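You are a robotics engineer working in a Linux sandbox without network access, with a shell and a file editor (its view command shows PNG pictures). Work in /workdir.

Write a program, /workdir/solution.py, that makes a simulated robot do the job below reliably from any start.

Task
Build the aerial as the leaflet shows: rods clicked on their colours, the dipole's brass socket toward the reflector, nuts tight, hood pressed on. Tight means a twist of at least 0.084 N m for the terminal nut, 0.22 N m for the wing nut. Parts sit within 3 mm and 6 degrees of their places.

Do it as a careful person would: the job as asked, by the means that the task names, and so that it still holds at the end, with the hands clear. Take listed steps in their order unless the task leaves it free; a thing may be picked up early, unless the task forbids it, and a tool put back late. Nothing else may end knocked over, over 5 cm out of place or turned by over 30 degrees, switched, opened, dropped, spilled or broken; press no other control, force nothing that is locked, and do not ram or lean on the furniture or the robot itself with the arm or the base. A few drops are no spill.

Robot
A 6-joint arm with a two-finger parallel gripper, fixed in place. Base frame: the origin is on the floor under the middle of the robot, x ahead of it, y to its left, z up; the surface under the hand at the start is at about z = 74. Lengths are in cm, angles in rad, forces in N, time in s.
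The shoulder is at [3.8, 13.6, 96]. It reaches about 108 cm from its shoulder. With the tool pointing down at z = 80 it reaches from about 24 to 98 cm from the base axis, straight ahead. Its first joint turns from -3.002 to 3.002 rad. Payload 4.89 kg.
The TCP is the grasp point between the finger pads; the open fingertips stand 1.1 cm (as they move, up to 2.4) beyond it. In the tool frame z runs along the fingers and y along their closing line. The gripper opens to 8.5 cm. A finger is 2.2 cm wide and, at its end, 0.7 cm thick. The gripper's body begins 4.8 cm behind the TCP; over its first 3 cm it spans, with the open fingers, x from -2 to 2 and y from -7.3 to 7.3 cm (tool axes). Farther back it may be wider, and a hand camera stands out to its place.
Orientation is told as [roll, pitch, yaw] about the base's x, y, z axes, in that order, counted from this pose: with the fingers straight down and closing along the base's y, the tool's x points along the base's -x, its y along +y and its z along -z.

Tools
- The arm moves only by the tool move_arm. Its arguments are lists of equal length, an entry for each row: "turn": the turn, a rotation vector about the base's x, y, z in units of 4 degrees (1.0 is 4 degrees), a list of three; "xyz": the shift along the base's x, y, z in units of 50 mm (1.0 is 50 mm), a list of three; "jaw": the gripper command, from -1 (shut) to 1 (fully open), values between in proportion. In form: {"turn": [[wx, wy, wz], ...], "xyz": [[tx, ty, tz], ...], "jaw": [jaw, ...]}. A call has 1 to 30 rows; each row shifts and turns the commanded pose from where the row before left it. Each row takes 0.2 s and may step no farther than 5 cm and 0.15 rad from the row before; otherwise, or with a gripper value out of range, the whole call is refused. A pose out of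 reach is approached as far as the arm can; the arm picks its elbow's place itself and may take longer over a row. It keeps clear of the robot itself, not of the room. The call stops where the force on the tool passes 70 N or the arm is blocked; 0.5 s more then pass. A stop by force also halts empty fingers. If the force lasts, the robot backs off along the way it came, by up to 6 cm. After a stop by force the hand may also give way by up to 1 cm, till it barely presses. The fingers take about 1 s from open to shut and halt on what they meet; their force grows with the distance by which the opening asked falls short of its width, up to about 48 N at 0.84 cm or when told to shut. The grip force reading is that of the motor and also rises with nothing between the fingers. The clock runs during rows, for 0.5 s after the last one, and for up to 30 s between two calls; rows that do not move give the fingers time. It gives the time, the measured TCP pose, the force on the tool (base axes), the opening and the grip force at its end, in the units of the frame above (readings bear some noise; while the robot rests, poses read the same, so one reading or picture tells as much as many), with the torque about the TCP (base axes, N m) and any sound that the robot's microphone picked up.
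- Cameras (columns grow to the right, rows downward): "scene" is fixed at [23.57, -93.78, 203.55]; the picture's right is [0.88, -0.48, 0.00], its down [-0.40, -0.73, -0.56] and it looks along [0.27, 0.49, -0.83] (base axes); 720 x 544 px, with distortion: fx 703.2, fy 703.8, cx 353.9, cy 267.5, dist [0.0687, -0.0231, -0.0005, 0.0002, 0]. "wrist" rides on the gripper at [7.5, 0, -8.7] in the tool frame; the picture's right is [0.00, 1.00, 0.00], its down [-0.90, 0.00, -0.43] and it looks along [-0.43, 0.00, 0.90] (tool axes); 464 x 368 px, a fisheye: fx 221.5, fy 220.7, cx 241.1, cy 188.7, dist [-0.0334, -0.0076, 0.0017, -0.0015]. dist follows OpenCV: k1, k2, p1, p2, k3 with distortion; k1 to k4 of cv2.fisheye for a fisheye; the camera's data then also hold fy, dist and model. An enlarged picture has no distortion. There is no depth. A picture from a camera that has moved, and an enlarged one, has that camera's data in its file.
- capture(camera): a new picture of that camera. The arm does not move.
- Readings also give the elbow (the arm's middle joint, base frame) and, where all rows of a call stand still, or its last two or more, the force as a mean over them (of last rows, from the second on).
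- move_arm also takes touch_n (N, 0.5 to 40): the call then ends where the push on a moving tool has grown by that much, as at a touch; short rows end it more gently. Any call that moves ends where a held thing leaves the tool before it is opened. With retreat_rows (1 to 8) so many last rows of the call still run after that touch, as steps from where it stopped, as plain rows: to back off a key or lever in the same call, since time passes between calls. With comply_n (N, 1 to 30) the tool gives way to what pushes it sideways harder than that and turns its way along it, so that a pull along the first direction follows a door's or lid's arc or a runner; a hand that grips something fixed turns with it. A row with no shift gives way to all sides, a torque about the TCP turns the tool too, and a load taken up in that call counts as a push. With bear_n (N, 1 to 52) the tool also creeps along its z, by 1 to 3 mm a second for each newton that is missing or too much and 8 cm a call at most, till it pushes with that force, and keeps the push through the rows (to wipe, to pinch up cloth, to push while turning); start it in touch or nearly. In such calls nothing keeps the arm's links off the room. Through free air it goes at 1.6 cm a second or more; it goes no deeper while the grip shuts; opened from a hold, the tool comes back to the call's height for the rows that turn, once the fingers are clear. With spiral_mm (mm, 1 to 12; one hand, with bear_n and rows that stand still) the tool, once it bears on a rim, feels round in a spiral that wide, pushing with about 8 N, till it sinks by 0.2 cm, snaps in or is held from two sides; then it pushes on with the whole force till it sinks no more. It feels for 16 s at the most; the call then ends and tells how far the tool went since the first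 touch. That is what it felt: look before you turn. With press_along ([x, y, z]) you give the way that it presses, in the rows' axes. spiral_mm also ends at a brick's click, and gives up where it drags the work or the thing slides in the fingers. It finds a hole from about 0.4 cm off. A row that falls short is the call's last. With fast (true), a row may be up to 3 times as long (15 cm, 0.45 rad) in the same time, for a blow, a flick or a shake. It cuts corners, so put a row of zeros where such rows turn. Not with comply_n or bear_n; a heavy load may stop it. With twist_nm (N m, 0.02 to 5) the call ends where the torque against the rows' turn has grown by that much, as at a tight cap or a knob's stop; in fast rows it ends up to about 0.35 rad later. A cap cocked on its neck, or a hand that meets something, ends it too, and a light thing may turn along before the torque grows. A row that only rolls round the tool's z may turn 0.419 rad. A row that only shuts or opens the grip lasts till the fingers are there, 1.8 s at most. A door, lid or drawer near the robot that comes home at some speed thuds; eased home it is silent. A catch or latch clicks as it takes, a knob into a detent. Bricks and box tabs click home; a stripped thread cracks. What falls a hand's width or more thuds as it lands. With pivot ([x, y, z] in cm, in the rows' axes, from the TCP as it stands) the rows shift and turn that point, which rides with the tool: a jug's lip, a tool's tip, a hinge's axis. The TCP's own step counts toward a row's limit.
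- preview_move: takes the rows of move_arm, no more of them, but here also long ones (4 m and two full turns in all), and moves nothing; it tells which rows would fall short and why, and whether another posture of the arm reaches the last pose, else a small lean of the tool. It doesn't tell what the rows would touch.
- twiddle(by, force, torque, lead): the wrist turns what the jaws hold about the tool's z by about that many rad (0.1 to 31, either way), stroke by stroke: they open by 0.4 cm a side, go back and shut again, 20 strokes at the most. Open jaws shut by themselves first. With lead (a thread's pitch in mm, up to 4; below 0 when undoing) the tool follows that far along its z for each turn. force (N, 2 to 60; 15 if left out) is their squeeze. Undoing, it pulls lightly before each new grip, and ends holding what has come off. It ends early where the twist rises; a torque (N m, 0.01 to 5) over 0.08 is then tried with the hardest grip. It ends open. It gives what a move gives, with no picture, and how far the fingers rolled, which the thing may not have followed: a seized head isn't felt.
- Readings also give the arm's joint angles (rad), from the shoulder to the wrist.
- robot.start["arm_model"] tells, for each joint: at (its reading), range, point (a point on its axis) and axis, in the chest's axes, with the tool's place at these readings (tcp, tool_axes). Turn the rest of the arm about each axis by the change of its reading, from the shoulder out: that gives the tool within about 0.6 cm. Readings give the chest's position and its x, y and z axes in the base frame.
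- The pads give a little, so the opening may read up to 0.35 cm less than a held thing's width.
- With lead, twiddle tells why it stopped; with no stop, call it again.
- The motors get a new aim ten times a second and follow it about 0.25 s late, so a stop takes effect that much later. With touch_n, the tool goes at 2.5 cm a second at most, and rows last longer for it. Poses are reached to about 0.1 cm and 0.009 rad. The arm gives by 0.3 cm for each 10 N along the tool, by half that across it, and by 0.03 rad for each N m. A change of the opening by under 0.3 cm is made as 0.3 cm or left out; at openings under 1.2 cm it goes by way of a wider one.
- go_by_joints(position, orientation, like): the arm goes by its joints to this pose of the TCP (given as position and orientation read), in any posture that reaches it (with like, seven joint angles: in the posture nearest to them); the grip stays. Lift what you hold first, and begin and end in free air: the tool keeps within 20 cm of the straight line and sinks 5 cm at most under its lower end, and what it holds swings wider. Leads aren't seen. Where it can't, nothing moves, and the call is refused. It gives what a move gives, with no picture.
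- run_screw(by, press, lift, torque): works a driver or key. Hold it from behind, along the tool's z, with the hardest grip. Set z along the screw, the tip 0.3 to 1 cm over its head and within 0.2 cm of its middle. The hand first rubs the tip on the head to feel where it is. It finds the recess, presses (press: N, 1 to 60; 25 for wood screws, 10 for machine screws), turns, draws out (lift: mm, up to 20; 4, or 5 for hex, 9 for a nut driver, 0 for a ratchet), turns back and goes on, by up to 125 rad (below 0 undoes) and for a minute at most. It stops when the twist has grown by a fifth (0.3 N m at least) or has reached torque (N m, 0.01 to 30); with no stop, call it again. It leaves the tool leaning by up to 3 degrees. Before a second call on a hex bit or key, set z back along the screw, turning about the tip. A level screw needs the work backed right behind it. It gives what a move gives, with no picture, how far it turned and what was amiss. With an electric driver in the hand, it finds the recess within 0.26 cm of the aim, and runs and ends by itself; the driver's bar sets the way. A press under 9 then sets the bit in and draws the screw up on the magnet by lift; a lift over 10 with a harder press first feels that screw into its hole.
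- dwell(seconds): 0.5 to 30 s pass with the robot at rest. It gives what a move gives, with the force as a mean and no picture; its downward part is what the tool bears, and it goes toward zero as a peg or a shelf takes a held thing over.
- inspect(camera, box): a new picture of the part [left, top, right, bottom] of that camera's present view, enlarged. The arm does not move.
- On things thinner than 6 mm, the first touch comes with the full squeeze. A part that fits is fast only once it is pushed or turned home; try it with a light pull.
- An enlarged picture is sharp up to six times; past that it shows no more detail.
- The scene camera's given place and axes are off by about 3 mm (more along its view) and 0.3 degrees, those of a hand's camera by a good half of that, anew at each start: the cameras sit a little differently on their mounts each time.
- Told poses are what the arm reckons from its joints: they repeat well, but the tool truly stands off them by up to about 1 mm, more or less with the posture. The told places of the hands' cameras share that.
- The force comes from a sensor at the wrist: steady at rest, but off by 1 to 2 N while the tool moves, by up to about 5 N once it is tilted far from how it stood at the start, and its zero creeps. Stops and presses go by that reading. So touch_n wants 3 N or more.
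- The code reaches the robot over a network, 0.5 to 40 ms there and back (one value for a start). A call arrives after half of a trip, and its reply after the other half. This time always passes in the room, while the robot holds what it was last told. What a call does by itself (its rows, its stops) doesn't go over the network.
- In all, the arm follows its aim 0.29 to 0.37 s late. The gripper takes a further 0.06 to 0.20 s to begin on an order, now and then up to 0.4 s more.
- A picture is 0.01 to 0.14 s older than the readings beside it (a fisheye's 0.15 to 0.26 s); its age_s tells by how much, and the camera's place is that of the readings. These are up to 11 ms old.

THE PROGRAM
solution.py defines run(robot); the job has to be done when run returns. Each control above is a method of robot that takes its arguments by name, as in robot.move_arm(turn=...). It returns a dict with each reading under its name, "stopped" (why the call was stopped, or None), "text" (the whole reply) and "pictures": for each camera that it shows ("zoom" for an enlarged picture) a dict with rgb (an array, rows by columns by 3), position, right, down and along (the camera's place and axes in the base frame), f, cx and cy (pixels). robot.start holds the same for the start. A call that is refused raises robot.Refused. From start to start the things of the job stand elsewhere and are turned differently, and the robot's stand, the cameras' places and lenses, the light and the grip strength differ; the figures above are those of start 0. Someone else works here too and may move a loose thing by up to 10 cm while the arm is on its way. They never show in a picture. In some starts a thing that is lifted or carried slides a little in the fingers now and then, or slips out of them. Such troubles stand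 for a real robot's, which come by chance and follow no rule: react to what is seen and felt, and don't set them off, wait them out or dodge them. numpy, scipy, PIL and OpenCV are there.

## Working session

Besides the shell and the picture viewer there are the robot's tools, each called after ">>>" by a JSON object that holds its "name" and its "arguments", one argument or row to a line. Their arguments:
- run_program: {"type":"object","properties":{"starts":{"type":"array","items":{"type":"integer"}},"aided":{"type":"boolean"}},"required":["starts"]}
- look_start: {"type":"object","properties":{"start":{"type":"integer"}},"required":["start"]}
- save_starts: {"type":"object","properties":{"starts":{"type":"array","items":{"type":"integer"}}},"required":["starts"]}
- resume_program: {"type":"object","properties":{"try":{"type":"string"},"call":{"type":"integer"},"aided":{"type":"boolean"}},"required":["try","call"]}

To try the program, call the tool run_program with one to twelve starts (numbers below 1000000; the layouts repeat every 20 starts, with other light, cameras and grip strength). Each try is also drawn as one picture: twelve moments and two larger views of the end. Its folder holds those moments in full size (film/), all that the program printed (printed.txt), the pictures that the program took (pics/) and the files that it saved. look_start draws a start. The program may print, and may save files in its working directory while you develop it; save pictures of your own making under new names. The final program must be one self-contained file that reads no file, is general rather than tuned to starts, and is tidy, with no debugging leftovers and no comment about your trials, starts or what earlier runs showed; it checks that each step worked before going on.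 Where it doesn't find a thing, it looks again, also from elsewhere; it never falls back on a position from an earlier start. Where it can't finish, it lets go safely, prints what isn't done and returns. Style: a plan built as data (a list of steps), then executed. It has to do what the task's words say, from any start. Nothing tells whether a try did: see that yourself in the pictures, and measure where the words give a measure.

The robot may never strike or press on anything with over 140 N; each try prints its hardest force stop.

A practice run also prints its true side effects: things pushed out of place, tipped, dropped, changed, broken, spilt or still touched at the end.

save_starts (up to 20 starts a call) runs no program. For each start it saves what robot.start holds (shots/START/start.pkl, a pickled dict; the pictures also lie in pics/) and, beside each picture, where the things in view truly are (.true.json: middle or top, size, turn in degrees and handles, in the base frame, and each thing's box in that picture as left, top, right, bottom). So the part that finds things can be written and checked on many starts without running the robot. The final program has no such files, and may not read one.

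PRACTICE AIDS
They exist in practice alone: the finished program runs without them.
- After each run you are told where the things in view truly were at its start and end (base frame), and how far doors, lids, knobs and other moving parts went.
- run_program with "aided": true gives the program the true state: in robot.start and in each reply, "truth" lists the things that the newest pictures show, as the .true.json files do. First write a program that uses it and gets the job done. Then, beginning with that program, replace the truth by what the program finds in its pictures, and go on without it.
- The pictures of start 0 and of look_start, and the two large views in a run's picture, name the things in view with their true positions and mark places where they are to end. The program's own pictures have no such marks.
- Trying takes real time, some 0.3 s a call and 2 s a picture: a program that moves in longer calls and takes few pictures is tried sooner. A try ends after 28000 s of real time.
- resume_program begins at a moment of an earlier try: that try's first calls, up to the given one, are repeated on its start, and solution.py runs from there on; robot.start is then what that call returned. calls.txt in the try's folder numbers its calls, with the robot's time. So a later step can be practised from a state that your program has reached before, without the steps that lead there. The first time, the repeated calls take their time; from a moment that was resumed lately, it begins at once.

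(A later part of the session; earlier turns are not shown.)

```bash
cd /workdir && cat src/40_motion.py src/30_arm.py
```

```text
# ---------------------------------------------------------------- kinematics and free paths

class Linkage:
    """The arm's links, measured from the arm model of the start."""

    def __init__(self, start):
        model = start["arm_model"]
        points, axes = np.array(model["point"]) + start["chest position"], np.array(model["axis"])
        side = axes[1]
        self.base = points[0]
        self.upper, self.fore = (np.linalg.norm(np.cross(points[i] - points[j], side)) for i, j in ((3, 1), (4, 3)))
        self.offsets = (points[[1, 3, 5]] - self.base) @ side
        self.wrist = abs((points[6] - points[4]) @ axes[5])
        self.hand = (np.array(model["tcp"]) - model["point"][5]) @ axes[6]
        self.limits = np.array(model["range"])[[0, 1, 3, 4, 5, 6]]

    def solve(self, T):
        """For tool poses: joint angles, how far they keep from their limits, and the places of shoulder, elbow and wrists."""
        z = T[..., :3, 2]
        centre = T[..., :3, 3] - self.hand * z
        d = centre - self.base
        q1 = np.arctan2(d[..., 1], d[..., 0]) - np.arcsin(np.clip(self.offsets[2] / np.hypot(d[..., 0], d[..., 1]), -1, 1))
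        out = np.stack([np.cos(q1), np.sin(q1), 0 * q1], -1)
        side = np.cross(Z, out)
        link = unit(np.cross(z, side))
        inner = centre - self.wrist * link
        r, h = np.sum((inner - self.base) * out, -1), inner[..., 2] - self.base[2]
        bend = np.arccos(np.clip((r * r + h * h - self.upper ** 2 - self.fore ** 2) / (2 * self.upper * self.fore), -1, 1))
        q2 = np.arctan2(r, h) - np.arctan2(self.fore * np.sin(bend), self.upper + self.fore * np.cos(bend))
        dip = np.arctan2(-link[..., 2], np.sum(link * out, -1))
        x = T[..., :3, 0]
        q = np.stack([q1, q2, bend, q2 + bend - dip, np.arccos(np.clip(np.sum(z * side, -1), -1, 1)),
                      np.arctan2(-np.sum(x * np.cross(z, link), -1), -np.sum(x * link, -1))], -1)
        slack = np.minimum(np.minimum(q - self.limits[:, 0], self.limits[:, 1] - q).min(-1), np.sin(q[..., 4]) - 0.18)
        elbow = self.base + self.upper * (np.sin(q2)[..., None] * out + np.cos(q2)[..., None] * Z)
        places = [self.base + self.offsets[0] * side, elbow + self.offsets[0] * side, elbow + self.offsets[1] * side,
                  inner + (self.offsets[1] - self.offsets[2]) * side, inner, centre]
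        return q, np.minimum(slack, (r - 8) / 24), np.stack(places, -2)

    def sweep(self, A, B):
        """Poses from A to B that swing round the base, with the last joint going the way that its range allows."""
        ends = np.array([A, B])
        q = self.solve(ends)[0]
        d = ends[:, :3, 3] - self.base
        keys = np.c_[np.arctan2(d[:, 1], d[:, 0]), np.hypot(d[:, 0], d[:, 1]), d[:, 2],
                     q[:, 0], q[:, 1] + q[:, 2] - q[:, 3], q[:, 4:]]
        change = np.abs(keys[1] - keys[0])
        n = int(np.ceil(max(np.linalg.norm(change[:3] * [keys[:, 1].max(), 1, 1]) / 4.2,
                            np.linalg.norm([keys[1, 3] - keys[0, 3] - keys[1, 6] + keys[0, 6], *change[4:6]]) / 0.125, 1)))
        azimuth, radius, height, q1, dip, q5, q6 = np.linspace(keys[0], keys[1], n + 1).T[..., None]
        axes = rot(q1 * Z) @ rot(dip * Y) @ rot((np.pi / 2 - q5) * X) @ TOOL_DOWN @ rot(q6 * Z)
        path = pose(self.base + np.c_[radius * np.cos(azimuth), radius * np.sin(azimuth), height], axes)
        path[-1] = B
        return path[1:]

    def straightened(self, T):
        """T with the hand swung about the wrist into the plane of the arm."""
        q, _, places = self.solve(T)
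        return turned(T, (q[4] - np.pi / 2) * unit(places[5] - places[4]), places[5])

    def drawn_in(self, T):
        inward = (self.base - T[:3, 3]) * [1, 1, 0]
        return shifted(T, unit(inward) * max(np.linalg.norm(inward) - 45, 0))

    def balls(self, places):
        """Centres of balls of radius ARM_RADIUS that cover the links."""
        link = unit(places[..., 5, :] - places[..., 4, :])
        joins = [(1, 2, 0.0), (1, 2, 1.0), (0, 1, 0.6), (4, 5, 0.0), (4, 5, 0.5), (4, 5, 1.0), (3, 4, -0.15), (3, 4, 0.5)]
        joins += [(2, 3, share) for share in np.linspace(0.15, 1, 8)]
        centres = [places[..., a, :] * (1 - share) + places[..., b, :] * share for a, b, share in joins]
        return np.stack(centres + [places[..., 4, :] - 2 * link], -2)

    def own_gap(self, tools, balls):
        """The least gap of the hand to the links, and of both to the plate that the arm stands on and the mast beside it."""
        hand = carry(tools, [CAMERA, (0, 0, 0), (0, 5, -6), (0, -5, -6), (0, 0, -13)])
        apart = np.linalg.norm(balls[..., None, :, :] - hand[..., None, :], axis=-1) - ARM_RADIUS
        apart[..., 1:, 3:8] = apart[..., 1:, -1] = np.inf
        beyond = np.abs(np.concatenate([balls[..., 3:, :], hand], -2)) - [18, 18, self.base[2] - 16]
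        plate = np.linalg.norm(np.maximum(beyond, 0), axis=-1).min(-1) - ARM_RADIUS - 1.5
        column = np.linalg.norm((hand - self.base)[..., :2], axis=-1).min(-1) - 20
        mast = (np.linalg.norm(balls[..., :2] - MAST, axis=-1) - np.interp(balls[..., 2], (133, 137), (8.3, 11))).min(-1)
        links = np.minimum(apart[..., 0, :].min(-1) - 2.9, apart[..., 1:, :].min((-1, -2)) - 4.7)
        return np.minimum.reduce([2.5 * links, 2.5 * mast, plate, column])


ARM_RADIUS = 5.6
CAMERA = (8.2, 0, -10.15)
MAST = (-8.0, -19.0)


def hand_balls(opening):
    """Rows of place and radius, in the tool's frame, of points and balls that cover the hand."""
    tip, y = fingertip(opening), opening / 2
    knee = np.array([5.5 + 0.13 * y, -6.3 - 0.55 * y])
    side = [(x, y + dy, tip - dz, 0) for x in np.linspace(-1.1, 1.1, 5) for dy in (0, 0.7) for dz in (0, 0.5, 1, 1.6, 2.3, 3, 3.8)]
    side += [(x, y + 0.9, tip - dz, 0.4) for x in both(0.4) for dz in (1.05, 1.8, 2.6, 3.4)]
    side += [(x, y + dy, tip - dz, 0.75) for x in both(0.7) for dy, dz in ((0.8, 4.5), (1.7, 4.7), (2.5, 5.1))]
    side += [(x, *p, 0.85) for x in both(0.6) for p in np.linspace((y + 2.5, tip - 5.1), knee, 5)[1:]]
    side += [(x, *p, 0.8) for x in both(1.2) for p in np.linspace((y + 0.8, tip - 4.5), (1.3, -7.7), 5)[1:]]
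    side += [(0, 2.3, -8.3, 2.0), (0, 1.2, -6.8, 2.0), (-4.2, 1.2, -9.2, 1.35), (-4.2, 1.2, -11.2, 1.35)]
    middle = [(0, 0, z, 4.2) for z in (-13.5, -17, -20.5)] + [(*(2.9 * n[:2]), -10.8, 1.0) for n in ring(1, 9, 12)]
    middle += [(*CAMERA, 2.15), (5.3, 0, -11.4, 1.0)]
    return np.concatenate([side, np.array(side) * [1, -1, 1, 1], middle])


class Thing:
    """A thing on the bench: its kind, its pose (None while unknown) and whether it is built in."""

    def __init__(self, name, kind=None):
        self.name, self.kind = name, kind or name
        self.shape = SHAPES[self.kind]
        self.pose, self.built = None, False
        self.missed = []

    def guesses(self):
        return [] if self.pose is None else [self.pose]

    def lose(self):
        """Notes that the thing is not to be found where it was thought to be."""
        self.missed.append(self.middle())
        self.pose = None

    def possible(self, places):
        """Which places are not among those where a close look found nothing."""
        return np.all([np.linalg.norm(places - miss, axis=-1) > 3 for miss in self.missed] + [np.ones(len(places))], 0)

    def middle(self):
        return at(self.pose, self.shape.middle)

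    def distance(self, points, within, T=None):
        """Distances of points from the thing, cut off at within."""
        local = carry(inv(self.pose if T is None else T), points)
        within = np.broadcast_to(np.asarray(within, float), len(local))
        near = np.flatnonzero(np.maximum.reduce([*np.maximum(self.shape.low - local, local - self.shape.high).T]) < within)
        result = within.copy()
        for first in range(0, len(near), 4000):
            some = near[first:first + 4000]
            result[some] = np.minimum(self.shape.distances(local[some]).min(0), within[some])
        return result


Load = namedtuple("Load", "thing hold")


class Room:
    """The things on the bench, the room that they leave for the arm, and the tool poses at which it has been stuck."""

    FAR = 3.0

    def __init__(self, linkage, things):
        self.linkage, self.things = linkage, things
        self.bench, self.shunned = Thing("bench"), []

    def others(self, *skip):
        return [t for t in self.things.values() if t.pose is not None and t not in skip]

    def inland(self, points):
        """How far inside the bench's outline points lie."""
        return (BENCH_HALF - np.abs(carry(inv(self.bench.pose), points)[..., :2])).min(-1)

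    def may_hold(self, thing, points):
        """Where a thing's middle may be: over the bench, clear of the leaflet, and high only if it is on the aerial."""
        leaflet, fit = self.things["leaflet"], self.inland(points) > -2
        if leaflet.pose is not None:
            fit &= (np.abs(carry(inv(leaflet.pose), points)[..., :2]) > leaflet.shape.high[:2] + 1.0).any(-1)
        if thing.name in SEATS and self.things["jig"].pose is not None:
            fit &= (points[..., 2] < BENCH_Z + 5) | (self.off_site(points) < 0)
        return fit

    def seat_of(self, part):
        return self.things["jig"].pose @ pose(SEATS[part.name])

    def off_site(self, points):
        """How far points lie outside the part of the bench that the finished aerial covers."""
        x, y, _ = np.moveaxis(carry(inv(self.things["jig"].pose), points), -1, 0)
        return np.maximum(np.abs(x - 10) - 21, np.abs(y) - (10.5 - 0.13 * x))

    def clearance(self, points, radii=0.0, skip=(), bench=True):
        """The least gap, for each set of balls, to the bench, the things on it and the walls round it."""
        flat = points.reshape(-1, 3)
        radii = np.broadcast_to(radii, points.shape[:-1]).ravel()
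        gaps = np.minimum(flat[:, 2] - BENCH_Z - radii, self.FAR) if bench else np.full(len(flat), self.FAR)
        reach = radii.max() + self.FAR
        low, high = np.array([(column.min() - reach, column.max() + reach) for column in flat.T]).T
        for thing in self.others(*skip):
            corners = carry(thing.pose, thing.shape.hull)
            if (corners.min(0) < high).all() and (corners.max(0) > low).all():
                gaps = np.minimum(gaps, thing.distance(flat, radii + self.FAR) - radii)
        along, back, _ = carry(inv(self.bench.pose), flat).T
        gaps = np.minimum(gaps, np.minimum(BENCH_HALF[0] + 5 - np.abs(along), BENCH_HALF[1] - back) - radii)
        return gaps.reshape(points.shape[:-1]).min(-1)

    def hand_gap(self, tools, opening, skip=(), bench=True):
        balls = hand_balls(opening)
        return self.clearance(carry(tools, balls[:, :3]), balls[:, 3], skip, bench)

    def arm_gap(self, tools):
        """The links' least gap to the room and to the robot itself; it shrinks, too, toward what is out of reach."""
        _, slack, places = self.linkage.solve(tools)
        balls = self.linkage.balls(places)
        gaps = [14 * slack - 0.3, self.linkage.own_gap(tools, balls), self.clearance(balls, ARM_RADIUS)]
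        return np.minimum.reduce(gaps + [0.3 * stride(tools, T) for T in self.shunned])

    def gap(self, tools, opening, load=None):
        """The least gap of arm, hand and load at each tool pose."""
        skip = (load.thing,) if load else ()
        gaps = np.minimum(self.arm_gap(tools), self.hand_gap(tools, opening, skip))
        if load:
            gaps = np.minimum(gaps, self.clearance(carry(tools @ load.hold, load.thing.shape.outline), 0.0, skip))
        return gaps

    def passable(self, path, opening, load, margin):
        """Whether a path keeps the margin; near its ends it may be as tight as they are."""
        fine = np.concatenate([path[:1]] + [line(a, b, 1.2, 0.1) for a, b in zip(path, path[1:])])
        slack = self.linkage.solve(fine)[1]
        if slack.min() < min(slack[0] - 0.01, 0.08):
            return False
        gaps = self.gap(fine, opening, load)
        level = shifted(fine, -fine[:, 2:3, 3] * Z)
        run = np.r_[0, np.cumsum(stride(level[1:], level[:-1]))]
        first, last = np.minimum(gaps[[0, -1]] - 0.15, 0.25)
        return bool((gaps >= np.minimum(margin, np.minimum(first + 0.3 * run, last + 0.3 * (run[-1] - run))))[1:].all())

    def raised(self, T, height, opening, load):
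        """T lifted till hand and load are that high above the bench, and drawn in or out where the reach ends."""
        balls = hand_balls(opening)
        lowest = (carry(T, balls[:, :3])[:, 2] - balls[:, 3]).min()
        if load:
            lowest = min(lowest, carry(T @ load.hold, load.thing.shape.hull)[:, 2].min())
        inward = unit((self.linkage.base - T[:3, 3]) * [1, 1, 0])
        tries = shifted(T, max(BENCH_Z + height - lowest, 0) * Z + np.array([0, 2, -2, 4, -4, 7, -7, 11, 16, 22])[:, None] * inward)
        return tries[np.argmax(np.minimum(self.arm_gap(tries), 2.1))]

    def route(self, A, B, opening, load=None, margin=2.0):
        """A free path from A to B, as low and direct as may be; None if there is none."""
        straight, inner = self.linkage.straightened, self.linkage.drawn_in
        for height, *detours in ((0,), (5,), (11,), (16,), (16, straight), (16, inner), (22, straight, inner), (30,), (30, inner)):
            stops = [self.raised(T, height, opening, load) for T in (A, B)]
            for i, detour in enumerate(detours):
                stops[i + 1:i + 1] = [self.raised(detour(T), height, opening, load) for T in stops[i:i + 2]]
            legs = [line(A, stops[0], 4.2, 1)] if gap(A, stops[0])[0] > 0.01 else []
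            legs += [self.linkage.sweep(a, b) for a, b in zip(stops, stops[1:])]
            legs += [line(stops[-1], B, 4.2, 1)] if gap(stops[-1], B)[0] > 0.01 else []
            path = np.concatenate([A[None]] + legs)
            if self.passable(path, opening, load, margin):
                return path[1:]
        return None
# ---------------------------------------------------------------- the arm

FULL_OPENING = 8.53


def fingertip(opening):
    """How far the fingertips stand beyond the TCP at an opening."""
    return np.sqrt(5.715 ** 2 - (opening / 2 - 0.52) ** 2) - 3.275


class Setback(Exception):
    """Something did not go as planned; the step may be tried anew."""


class Arm:
    """Moves the tool and keeps track of its commanded pose (aim), its measured pose (tool) and its load."""

    def __init__(self, robot, room):
        self.robot, self.room = robot, room
        self.jaw, self.load, self.gripped, self.heard = 1.0, None, 0.0, ""
        self.note(robot.start)
        self.aim, self.trust = self.tool, 4

    def note(self, reply):
        self.reply = reply
        self.tool = pose(reply["position"], Rotation.from_euler("xyz", reply["orientation"]).as_matrix() @ TOOL_DOWN)
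        self.opening = reply["opening"]
        self.force = np.array(reply["wrist_force"], float)
        self.torque = np.array(reply["moment"], float)
        self.heard += str(reply.get("heard", ""))

    def rows(self, poses):
        before = np.concatenate([self.aim[None], poses[:-1]])
        turns = rotvec(poses[:, :3, :3] @ np.swapaxes(before[:, :3, :3], 1, 2))
        return dict(turn=(turns / np.radians(4)).tolist(), xyz=((poses - before)[:, :3, 3] / 5).tolist(),
                    jaw=[self.jaw] * len(poses))

    def move(self, *goals, step=4.5, swing=0.14, rest=0, loaded=False, **options):
        """Goes through the goals in straight lines; tells whether it got to the last."""
        poses = np.concatenate([line(a, b, step, swing) for a, b in zip((self.aim,) + goals, goals)]
                               + [goals[-1][None]] * rest)
        yields = "comply_n" in options or "bear_n" in options
        for first in range(0, len(poses), 30):
            part = poses[first:first + 30]
            self.note(self.robot.move_arm(**self.rows(part), **options))
            if "out of reach" in self.reply["text"]:
                self.back_off(np.concatenate([self.aim[None], part]))
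                raise Setback("the arm does not reach there")
            if self.reply["stopped"]:
                self.halted(np.concatenate([self.aim[None], part]), yields)
                return False
            self.aim = part[-1]
        if yields:
            self.aim, self.trust = self.tool, 0
        elif not loaded:
            self.reckon()
        return True

    def travel(self, goal):
        """Goes to a pose by a free way, and comes to rest there."""
        for _ in range(3):
            width = self.opening if self.load else max(self.opening, self.asked())
            paths = (self.room.route(self.aim, goal, width, self.load, margin) for margin in (2.0, 0.9))
            path = next((path for path in paths if path is not None), None)
            if path is None:
                raise Setback("there is no free way")
            arrived = self.move(*path, step=4.9, swing=0.149, rest=2)
            self.check_load()
            if arrived:
                return
            if not self.load:
                break
        raise Setback("the arm was stopped on its way")

    def check_load(self):
        """Makes sure that what was gripped is still between the fingers, and in the same way."""
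        if self.load and (self.reply["stopped"] or self.opening < self.gripped - 0.2):
            self.dwell()
        if self.load and self.opening < self.gripped - 0.2:
            thing, self.gripped = self.load.thing, self.opening
            if self.opening > self.asked() + 0.25:
                raise Setback("the %s has turned in the fingers" % thing.name)
            thing.pose = self.load = None
            raise Setback("the %s slipped out of the fingers" % thing.name)

    def asked(self):
        """The opening that the fingers have been told to take."""
        return (self.jaw + 1) * FULL_OPENING / 2

    def back_off(self, path):
        """Goes back a little along a path on which the arm has stuck, and shuns that pose from now on."""
        self.room.shunned.append(self.tool)
        self.aim, earlier = self.tool, path[max(stride(path, self.tool).argmin() - 2, 0)]
        self.note(self.robot.move_arm(**self.rows(np.concatenate([line(self.aim, earlier, 4.5, 0.14), earlier[None]]))))
        self.aim, self.trust = self.tool, 0

    def halted(self, path, yields):
        """After a stop the commanded pose lies on the path, as far along as the tool got."""
        fine = np.concatenate([path[:1]] + [line(a, b, 0.02, 0.004) for a, b in zip(path, path[1:])])
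        off = np.linalg.norm((fine - self.tool)[:, :3] * [5, 5, 5, 1], axis=(1, 2))
        on_path = not yields and off.min() < 0.25
        self.aim, self.trust = (fine[off.argmin()], min(self.trust, 3)) if on_path else (self.tool, 0)

    def reckon(self):
        """In free air the tool stands at its aim on average, so each arrival corrects the aim a little."""
        distance, angle = gap(self.aim, self.tool)
        self.trust = 0 if distance > 0.25 or angle > 0.03 else self.trust
        share = max(1 / (self.trust + 1), 0.12)
        turn = rot(share * rotvec(self.tool[:3, :3] @ self.aim[:3, :3].T))
        self.aim = pose((self.aim + share * (self.tool - self.aim))[:3, 3], turn @ self.aim[:3, :3])
        self.trust += 1

    def set_jaws(self, opening, rows=2):
        self.jaw = float(np.clip(2 * opening / FULL_OPENING - 1, -1, 1))
        self.move(self.aim, rest=rows - 1, loaded=True)
        return self.opening

    def spread(self):
        """Has the fingers open wide during the next move, after rising to where there is room for that."""
        lifts = shifted(self.aim, np.array([0, 2, 4, 7, 11])[:, None] * Z)
        roomy = np.argmax(self.room.hand_gap(lifts, FULL_OPENING) > 1.0) if self.jaw < 1 else 0
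        if roomy:
            self.travel(lifts[roomy])
        self.jaw = 1.0

    def dwell(self, seconds=0.5):
        self.note(self.robot.dwell(seconds=seconds))

    def roll(self):
        """The reading of the arm's last joint."""
        return self.room.linkage.solve(self.aim)[0][5]

    def roll_by(self, angle, swing=0.41, **options):
        """Turns the tool about its own z, which drives a nut in if the angle is above zero."""
        return self.move(*(self.aim @ pose(axes=rot(share * angle * Z)) for share in (0.5, 1)), swing=swing, **options)
```

```bash
cd /workdir && cat src/55_fitting.py; cat dev/t66.py dev/at.py dev/fetch.py dev/mk.sh dev/last.sh
```

```text
# ---------------------------------------------------------------- finding a thing's pose

WOODEN = ("board", "long batten", "short batten")
FLAT = ("jig", "leaflet", *WOODEN)
STEADY = ("dipole", "hood", "balun", "reflector")

# A wing nut on its side may roll on its hub by this much, till a wing meets the bench.
WING_ROLL = 0.29


def rests_of(kind):
    """The axes with which a kind of thing can lie on the bench; upright comes first."""
    rolled = rot(np.array(both(WING_ROLL))[:, None] * Z) @ X
    sides = np.pi * np.array({"hood": [X / 2, Y / 2], "wing nut": [X / 2, X / 1.5, *rolled / 2]}.get(kind, [Y / 2]))
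    return rot([0 * X] if kind in FLAT else [0 * X, *sides, *-sides, np.pi * Y])


def laid(shape, middles, axes, lifts=0.0):
    """Poses with these axes whose middles lie over these places, and whose lowest points are at the lifts."""
    places = middles - axes @ shape.middle
    places[..., 2] = BENCH_Z + np.asarray(lifts) - (axes[..., 2, :] @ shape.hull.T).min(-1)
    return pose(places, axes)


def lowest(shape, poses):
    return (poses[..., 2, :3] @ shape.hull.T).min(-1) + poses[..., 2, 3] - BENCH_Z


class Search:
    """Breeds poses of a thing till they explain the colours in some views."""

    def __init__(self, thing, views, known, dice):
        self.kind, self.shape, self.dice = thing.kind, thing.shape, dice
        self.evidence = [Evidence(view, self.shape, known) for view in views]
        self.area = self.shape.shown.sum(1).max()

    def weigh(self, poses, samples=None):
        count = len(self.shape.skin)
        some = slice(None) if samples is None or samples >= count else self.dice.permutation(count)[:samples]
        scale = count / min(samples or count, count)
        return sum(e.weigh(poses, some) for e in self.evidence) * scale / self.area

    def score(self, poses, samples=None):
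        """The evidence for each pose, less what is unlikely in it: lying high or askew, or turned as this thing seldom is."""
        support, seen = self.weigh(poses, samples)
        askew = np.sqrt(np.maximum(1 - np.abs(poses[:, 2, :3]).max(-1) ** 2, 0))
        overturned = (self.kind in STEADY) * (poses[:, 2, 2] < 0.5)
        averted = (self.kind == "leaflet") * (np.sum(poses[:, :2, 1] * poses[:, :2, 3], -1) < 0)
        rolled = (self.kind == "reflector") * np.abs(poses[:, 2, 0] * poses[:, 2, 2])
        doubt = 0.03 * lowest(self.shape, poses) + 0.12 * (np.minimum(askew, 0.3) + overturned) + 0.3 * rolled + averted
        surplus = support - seen * doubt - 0.2
        return np.where(surplus > 0, surplus, surplus / (seen + 0.2))

    def quality(self, T):
        """The share of what is seen of the thing that speaks for this pose, and how much is seen."""
        support, seen = self.weigh(T[None])[:, 0]
        return support / max(seen, 0.25), seen

    def seeds(self, allowed, count):
        """Poses that put some point of the thing where its colour shows; most lie flat on the bench."""
        shape, dice, loose = self.shape, self.dice, self.kind not in FLAT
        eyes, places, areas = np.split(np.concatenate([e.spots() for e in self.evidence]), [3, 6], axis=1)
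        areas = areas[:, 0] * allowed(places)
        if not areas.any():
            return np.zeros((0, 4, 4))
        crowd = np.unique(np.round(places[:, :2] / 3), axis=0, return_inverse=True)[1].ravel()
        odds = areas / np.sqrt(np.bincount(crowd, areas)[crowd] + 1e-9)
        chosen = dice.choice(len(places), count, p=odds / odds.sum())
        pitches = loose * dice.normal(0, 0.4, (count, 1)) * (dice.random((count, 1)) < 0.25)
        axes = rot(dice.uniform(-np.pi, np.pi, (count, 1)) * Z) @ rot(pitches * X) @ dice.choice(rests_of(self.kind), count)
        poses = laid(shape, np.zeros((count, 3)), axes, loose * dice.choice([0, 0, 0, 0, 3, 6], count))
        main = shape.skin[self.evidence[0].colour_of == 0, :3]
        anchors = at(poses, shape.middle) + 0.7 * (axes @ (dice.choice(main, count) - shape.middle)[..., None])[..., 0] + 0.3 * Z
        eyes, rays = eyes[chosen], (places - eyes)[chosen]
        return shifted(poses, eyes + rays * (anchors - eyes)[:, 2:] / rays[:, 2:] - anchors)

    def offspring(self, poses, stride):
        n, shape, dice = len(poses), self.shape, self.dice
        sizes = stride * np.exp(dice.uniform(-2.2, 0, (n, 1)))
        halves = (shape.high - shape.low) / 2
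        axes, lifts = poses[:, :3, :3], lowest(shape, poses)
        steps = axes @ (sizes * dice.normal(size=(n, 3)) * np.sqrt(halves / halves.mean()))[..., None]
        middles = at(poses, shape.middle) + steps[..., 0]
        axes = rot(sizes * dice.normal(size=(n, 1)) / shape.radius * Z) @ axes
        leap = dice.random(n)
        if self.kind in FLAT:
            return laid(shape, middles, rot(np.pi * (leap < 0.1)[:, None] * Z) @ axes)
        levers = np.sqrt(np.square(halves).sum() - np.square(halves))
        axes = axes @ rot(1.5 * sizes * dice.normal(size=(n, 3)) / levers * (dice.random((n, 3)) < 0.3))
        flips = np.eye(3)[dice.choice(3, n, p=halves / halves.sum())] * dice.integers(1, 4, (n, 1)) * np.pi / 2
        axes = axes @ rot(flips * (leap < 0.12)[:, None])
        nearest = np.eye(3)[np.abs(axes[:, 2]).argmax(-1)] * np.sign(axes[:, 2])
        axes = rot(swing_onto((axes @ nearest[..., None])[..., 0], Z) * (leap > 0.85)[:, None]) @ axes
        tops = np.where(lifts > 2.5, 11, 3)
        lifts = lifts + 1.5 * sizes[:, 0] * dice.normal(size=n) * (dice.random(n) < 0.35)
        return laid(shape, middles, axes, np.clip(lifts, 0, tops) * (dice.random(n) > 0.1))

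    def distinct(self, poses, scores, count, apart):
        """The best poses that differ from each other."""
        order = np.argsort(-scores)[:400]
        marks = carry(poses[order], self.shape.middle + np.diag(np.maximum(self.shape.high - self.shape.low, 3) / 2))
        keep, free = [], np.ones(len(order), bool)
        while free.any() and len(keep) < count:
            keep.append(free.argmax())
            free &= np.linalg.norm(marks - marks[keep[-1]], axis=-1).max(-1) > apart
        return poses[order[keep]]

    def run(self, allowed, guesses=(), count=8000):
        """The best pose, or None where nothing of the thing's colour shows."""
        poses = np.concatenate([self.seeds(allowed, count), np.reshape(guesses, (-1, 4, 4))])
        if not len(poses):
            return None
        poses = np.concatenate([self.distinct(poses, self.score(poses, 120), 40, 1.2), np.reshape(guesses, (-1, 4, 4))])
        size = 0.5 + 0.1 * self.shape.radius
        for keep, stride, samples in [(20, 1.5, 150)] * 3 + [(10, 1.0, 250)] * 4 + [(4, 0.6, 500)] * 4 + [(1, 0.3, 900)] * 3:
            brood = np.repeat(poses, 120000 // samples // len(poses), 0)
            poses = np.concatenate([poses, self.offspring(brood, stride * size)])
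            poses = self.distinct(poses, self.score(poses, samples) - 9 * ~allowed(at(poses, self.shape.middle)), keep, 1.2)
        return poses[0]


def contour(shape, T, view, depth):
    """The edges of a shape that a view shows: places, unit normals in the picture, and weights."""
    eye = at(inv(T), view.eye)
    core, tangent, first, second, rounding = np.split(shape.edges, [3, 6, 9, 12], axis=1)
    sight = unit(eye - core)
    facing = np.c_[np.sum(first * sight, -1), np.sum(second * sight, -1)]
    bulge, across = unit(first + second), unit(np.cross(tangent, sight))
    across *= np.where(np.sum(across * bulge, -1) < 0, -1, 1)[:, None]
    crease = (facing > 0.08).all(-1)
    places = core + rounding * np.where(crease[:, None], bulge, across)
    lit = (np.c_[first @ T[2, :3], second @ T[2, :3]] > 0.4) & (facing > 0)
    mirror = np.array([s.colour == "metal" and not s.round for s in shape.solids])[shape.edge_solid]
    weights = np.where(mirror, np.where(lit.any(-1), 1.0, 0.15), np.where(crease, 0.25, 1.0))
    weights = np.where(shape.edge_solid < 0, 1.0, weights) * (facing.max(-1) >= 0)
    weights *= np.linalg.norm(np.cross(tangent, sight), axis=-1) * ~shape.hides(places, eye, shape.edge_solid)
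    places = carry(T, places)
    pixels, distance = view.project(places)
    cells, inside = view.cells(pixels)
    weights *= inside & (distance < depth[cells] + 0.4)
    along = unit(view.project(places + 0.01 * tangent @ T[:3, :3].T)[0] - pixels)
    keep = weights > 0.05
    return places[keep], (along[:, ::-1] * [1, -1])[keep], weights[keep]


def common_shift(strength, normals, weights, reach):
    """The shift of all edge samples together that puts most of them on edges, as an offset along each normal."""
    shifts = np.array(list(itertools.product(np.linspace(-reach, reach, 21), repeat=2)))
    shifts = shifts[np.linalg.norm(shifts, axis=1) <= reach]
    widened = maximum_filter1d(strength, 2 * int(reach / 16) + 1, axis=1)
    cells = np.round(normals @ shifts.T).astype(int) + strength.shape[1] // 2
    votes = weights @ np.take_along_axis(widened, cells, 1) * (1 - 0.3 * np.square(shifts / reach).sum(-1))
    return normals @ shifts[votes.argmax()]


def edge_offsets(view, pixels, normals, weights, reach):
    """How far along each normal the matching edge lies, in pixels, and how far that may be trusted (0 to 1)."""
    steps = np.arange(-np.ceil(reach) - 4, np.ceil(reach) + 5)
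    lines = pixels[:, None] + steps[:, None] * normals[:, None]
    profile = sum(cv2.remap(view.smooth, (lines + side * (normals[:, ::-1] * [1, -1])[:, None]).astype(np.float32), None,
                            cv2.INTER_LINEAR, borderMode=cv2.BORDER_REPLICATE) for side in (-2, 0, 2)) / 3
    slope = np.linalg.norm(profile[:, 2:] - profile[:, :-2], axis=-1)
    left, middle, right = slope[:, :-2], slope[:, 1:-1], slope[:, 2:]
    clarity = middle ** 2 / (middle ** 2 + 0.04 ** 2)
    strength = clarity * middle ** 0.3
    apart = (steps[2:-2] - common_shift(strength, normals, weights, reach)[:, None]) / max(0.6 * reach, 2.0)
    peaks = (middle >= left) & (middle >= right)
    best = (np.arange(len(pixels)), np.argmax(strength * peaks * np.exp(-np.square(apart)), -1))
    between = (right - left)[best] / np.maximum(2 * (2 * middle - left - right)[best], 1e-6)
    return steps[2:-2][best[1]] + np.clip(between, -0.5, 0.5), (clarity * peaks / (1 + np.square(2 * apart)))[best]


def nudged(T, step, centre):
    return shifted(turned(T, step[3:], centre), step[:3])


def edge_equations(shape, T, view, depth, reach):
    """Weighted rows that tie a small shift and turn of the pose, about its middle, to the edges seen (in cm)."""
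    places, normals, weights = contour(shape, T, view, depth)
    if len(places) < 4:
        return np.zeros((0, 3)), np.zeros((0, 3)), np.zeros(0), np.zeros(0), np.zeros(2)
    pixels, distance = view.project(places)
    scale = view.f / np.median(distance)
    offsets, clarity = edge_offsets(view, pixels, normals, weights, max(reach * scale, 1.0))
    planes = np.c_[normals, -np.sum(normals * (pixels - view.centre), -1) / view.f] @ view.camera[:3, :3].T
    planes *= (view.f / distance / scale)[:, None]
    trust = weights * clarity
    return places, planes, offsets / scale, trust * min(scale / 30, 1.5) ** 2, np.array([trust.sum(), weights.sum()])


def fit_edges(shape, T, views, known, freedom, reach=0.35, axes=np.eye(3)):
    """Refines a pose by the edges in some views; freedom gives how far it may shift (cm) and turn (rad) on each of the axes.

    Returns the pose and the share of its edges that were found.
    """
    depths = [cv2.erode(view.expect(known)[0], np.ones((3, 3))).ravel() for view in views]
    springs = np.kron(np.eye(2), axes) * 0.03 / freedom
    stiffness, moved = springs @ springs.T, np.zeros(6)
    for span in np.geomspace(reach, 0.05, 8):
        centre = at(T, shape.middle)
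        *columns, tallies = zip(*(edge_equations(shape, T, view, depth, span) for view, depth in zip(views, depths)))
        places, planes, offsets, trust = map(np.concatenate, columns)
        rows = np.c_[planes, np.cross(places - centre, planes)]
        step = np.linalg.solve(rows.T * trust @ rows + stiffness, rows.T * trust @ offsets - stiffness @ moved)
        T, moved = nudged(T, step, centre), moved + step
    found, shown = sum(tallies) + np.array([0, 1e-6])
    return T, found / shown


def fit_mount(jig, views, known, gains):
    """The correction of the camera's mount with which views of the jig from several sides agree; refines the jig's pose."""
    stiffness = np.diag((0.25 / np.array([2, 2, 0.015, 0.0005, 0.0005, 0.1, 0.2, 0.2, 0.2, 0.004, 0.004, 0.004])) ** 2)
    correction, moved = pose(), np.zeros(12)
    jig.pose = laid(jig.shape, jig.middle(), rot(swing_onto(jig.pose[:3, 2], Z)) @ jig.pose[:3, :3])
    depths = [cv2.erode(view.expect(known)[0], np.ones((3, 3))).ravel() for view in views]
    for span in np.geomspace(1.2, 0.05, 10):
        centre, normal, right = jig.middle(), stiffness.copy(), -stiffness @ moved
        for view, depth in zip(views, depths):
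            places, planes, offsets, trust, _ = edge_equations(jig.shape, jig.pose, view, depth, span)
            axes = view.tool[:3, :3]
            rows = np.c_[planes, np.cross(places - centre, planes), -planes @ axes, -np.cross(places - view.eye, planes) @ axes]
            normal, right = normal + rows.T * trust @ rows, right + rows.T * trust @ offsets
        step = np.linalg.solve(normal, right)
        jig.pose, moved = nudged(jig.pose, step[:6], centre), moved + step
        correction = nudged(correction, step[6:], at(correction, views[0].told[:3, 3]))
        for view in views:
            view.adjust(correction, gains)
    return correction


def reds_at(view, places):
    """The red channel of a view at a grid of places."""
    return cv2.remap(view.rgb, view.project(places)[0].astype(np.float32), None, cv2.INTER_LINEAR)[..., 0]


def knurl_lead(T, views):
    """How much rougher the side of a terminal nut looks on its upper half than on its lower."""
    roughness = np.full(2, 1e-3)
    for view in views:
        eye = at(inv(T), view.eye)
        angles = np.arctan2(eye[1], eye[0]) + np.linspace(-0.9, 0.9, 37)
        for half, heights in enumerate((np.linspace(0.15, 0.6, 6), np.linspace(1.0, 1.55, 6))):
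            places = np.array([np.c_[0.64 * np.cos(angles), 0.64 * np.sin(angles), np.full(37, z)] for z in heights])
            shades = np.log(reds_at(view, carry(T, places)).mean(0) + 20)
            roughness[half] += np.sort(np.abs(np.diff(shades[::2], 2)))[:-3].mean()
    return np.log(roughness[1] / roughness[0])


def hollow_lead(T, views):
    """How much more the underside of a hood than its top looks like a bright rim round a dark hollow."""
    square, lead = ring(1, 9, 48) / np.abs(ring(1, 9, 48)).max(-1, keepdims=True), 0.0
    borders = np.array([square * (SHAPES["hood"].high - inset) for inset in (0.06, 0.15, 0.5, 0.7)])
    for view in views:
        for side, height in ((-1, 0), (1, SHAPES["hood"].high[2])):
            shades = np.log(reds_at(view, carry(T, borders + height * Z)) + 10.0)
            facing = side * unit(at(inv(T), view.eye) - height * Z)[2]
            lead -= side * max(facing, 0) * (np.median(shades[:2].max(0) - shades[2:].mean(0)) - 0.25)
    return lead
exec(open('/workdir/dev/lib.py').read())
np.set_printoptions(precision=2,suppress=True,linewidth=200)
f='runs/054_start107/state_05.txt'; d=state_of(f); room=state_room(f); room.linkage.__dict__.update(d['link']); a=d['a']; T=a['aim']
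print(T,a['opening'],a['jaw'],'lean',lean(T),'inland',room.inland(T[:3,3]))
L=shifted(T,np.array([0,.5,1,2,4,7,11])[:,None]*Z); print('up: hand',room.hand_gap(L,8.5),'arm',room.arm_gap(L))
L=shifted(T,-np.array([0,.5,1,2,4,7,11])[:,None]*T[:3,2]); print('back: hand',room.hand_gap(L,8.5),'arm',room.arm_gap(L))
print({t.name:(t.distance(carry(T,hand_balls(8.5)[:,:3]),9)-hand_balls(8.5)[:,3]).min().round(2) for t in room.others()})
m=[]
for f in sorted(glob.glob('runs/0[45]*/state_00.txt')):
    room=state_room(f); m.append(min((BENCH_HALF[1]-at(inv(room.bench.pose),t.middle())[1]).round(1) for t in room.others() if t.name in SEATS))
print(sorted(m)[:12])
# at.py run call [script]: builds a dev solution that goes on from the end of the recorded study nearest to that call
exec(open('/workdir/dev/lib.py').read())
import zlib,base64,subprocess
run,n='runs/'+sys.argv[1],int(sys.argv[2])
e=[e for e in events(run) if e['what'] in('study','survey') and e['shots'] and e['shots'][0][0]<=n<=e['shots'][-1][0]+1][0]
calls={int(l.split()[0]):l.split()[-1] for l in open(run+'/calls.txt')}; k=e['shots'][-1][0]
while calls[k]!='move_arm': k-=1
d=max((d for d in map(state_of,glob.glob(run+'/state_*.txt')) if d['n']<=k),key=lambda d:(d['n'],d['own']['step']))
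for name,t in d['th'].items(): t.update(pose=e['after'][name],built=name in e['built'],missed=[])
d['a'].update(tool=e['tool'],aim=e['tool'],trust=0,jaw=1.0,load=None,opening=8.53); d['n']=k
open('tmp/state.txt','wb').write(base64.b64encode(zlib.compress(pickle.dumps(d))))
subprocess.run(['dev/mk.sh',sys.argv[3] if len(sys.argv)>3 else 'dev/fetch.py','tmp/state.txt'])
# the pending step, but only till its part is brought to the seat
def script(B):
    action,name=PLAN_OF_WORK[B.step]; global ATTEMPTS; ATTEMPTS=4
    say('RESULT',attempt(ROBOT,B,(lambda B,t:B.bring(t)) if name in SEATS and action is not Builder.make_room else action,name),name)
#!/bin/bash
# mk.sh script.py [state file]: builds a development solution.py; prints the call to resume from
cd /workdir; cat src/*.py dev/harness.py $1 > solution.py
if [ -n "$2" ]; then echo "STATE='$(cat $2)'" >> solution.py; python3 -c "
import pickle,zlib,base64;print('resume at call',pickle.loads(zlib.decompress(base64.b64decode(open('$2').read())))['n'])"; else echo "STATE=None" >> solution.py; fi
python3 -m py_compile solution.py
#!/bin/bash
# the newest run's log, without the plain calls
cd /workdir; r=$(ls -d runs/* | tail -1); echo $r; grep -v "^ *[0-9]* *move_arm" $r/log.txt | cut -c1-${W:-150} | head -${1:-40}
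```

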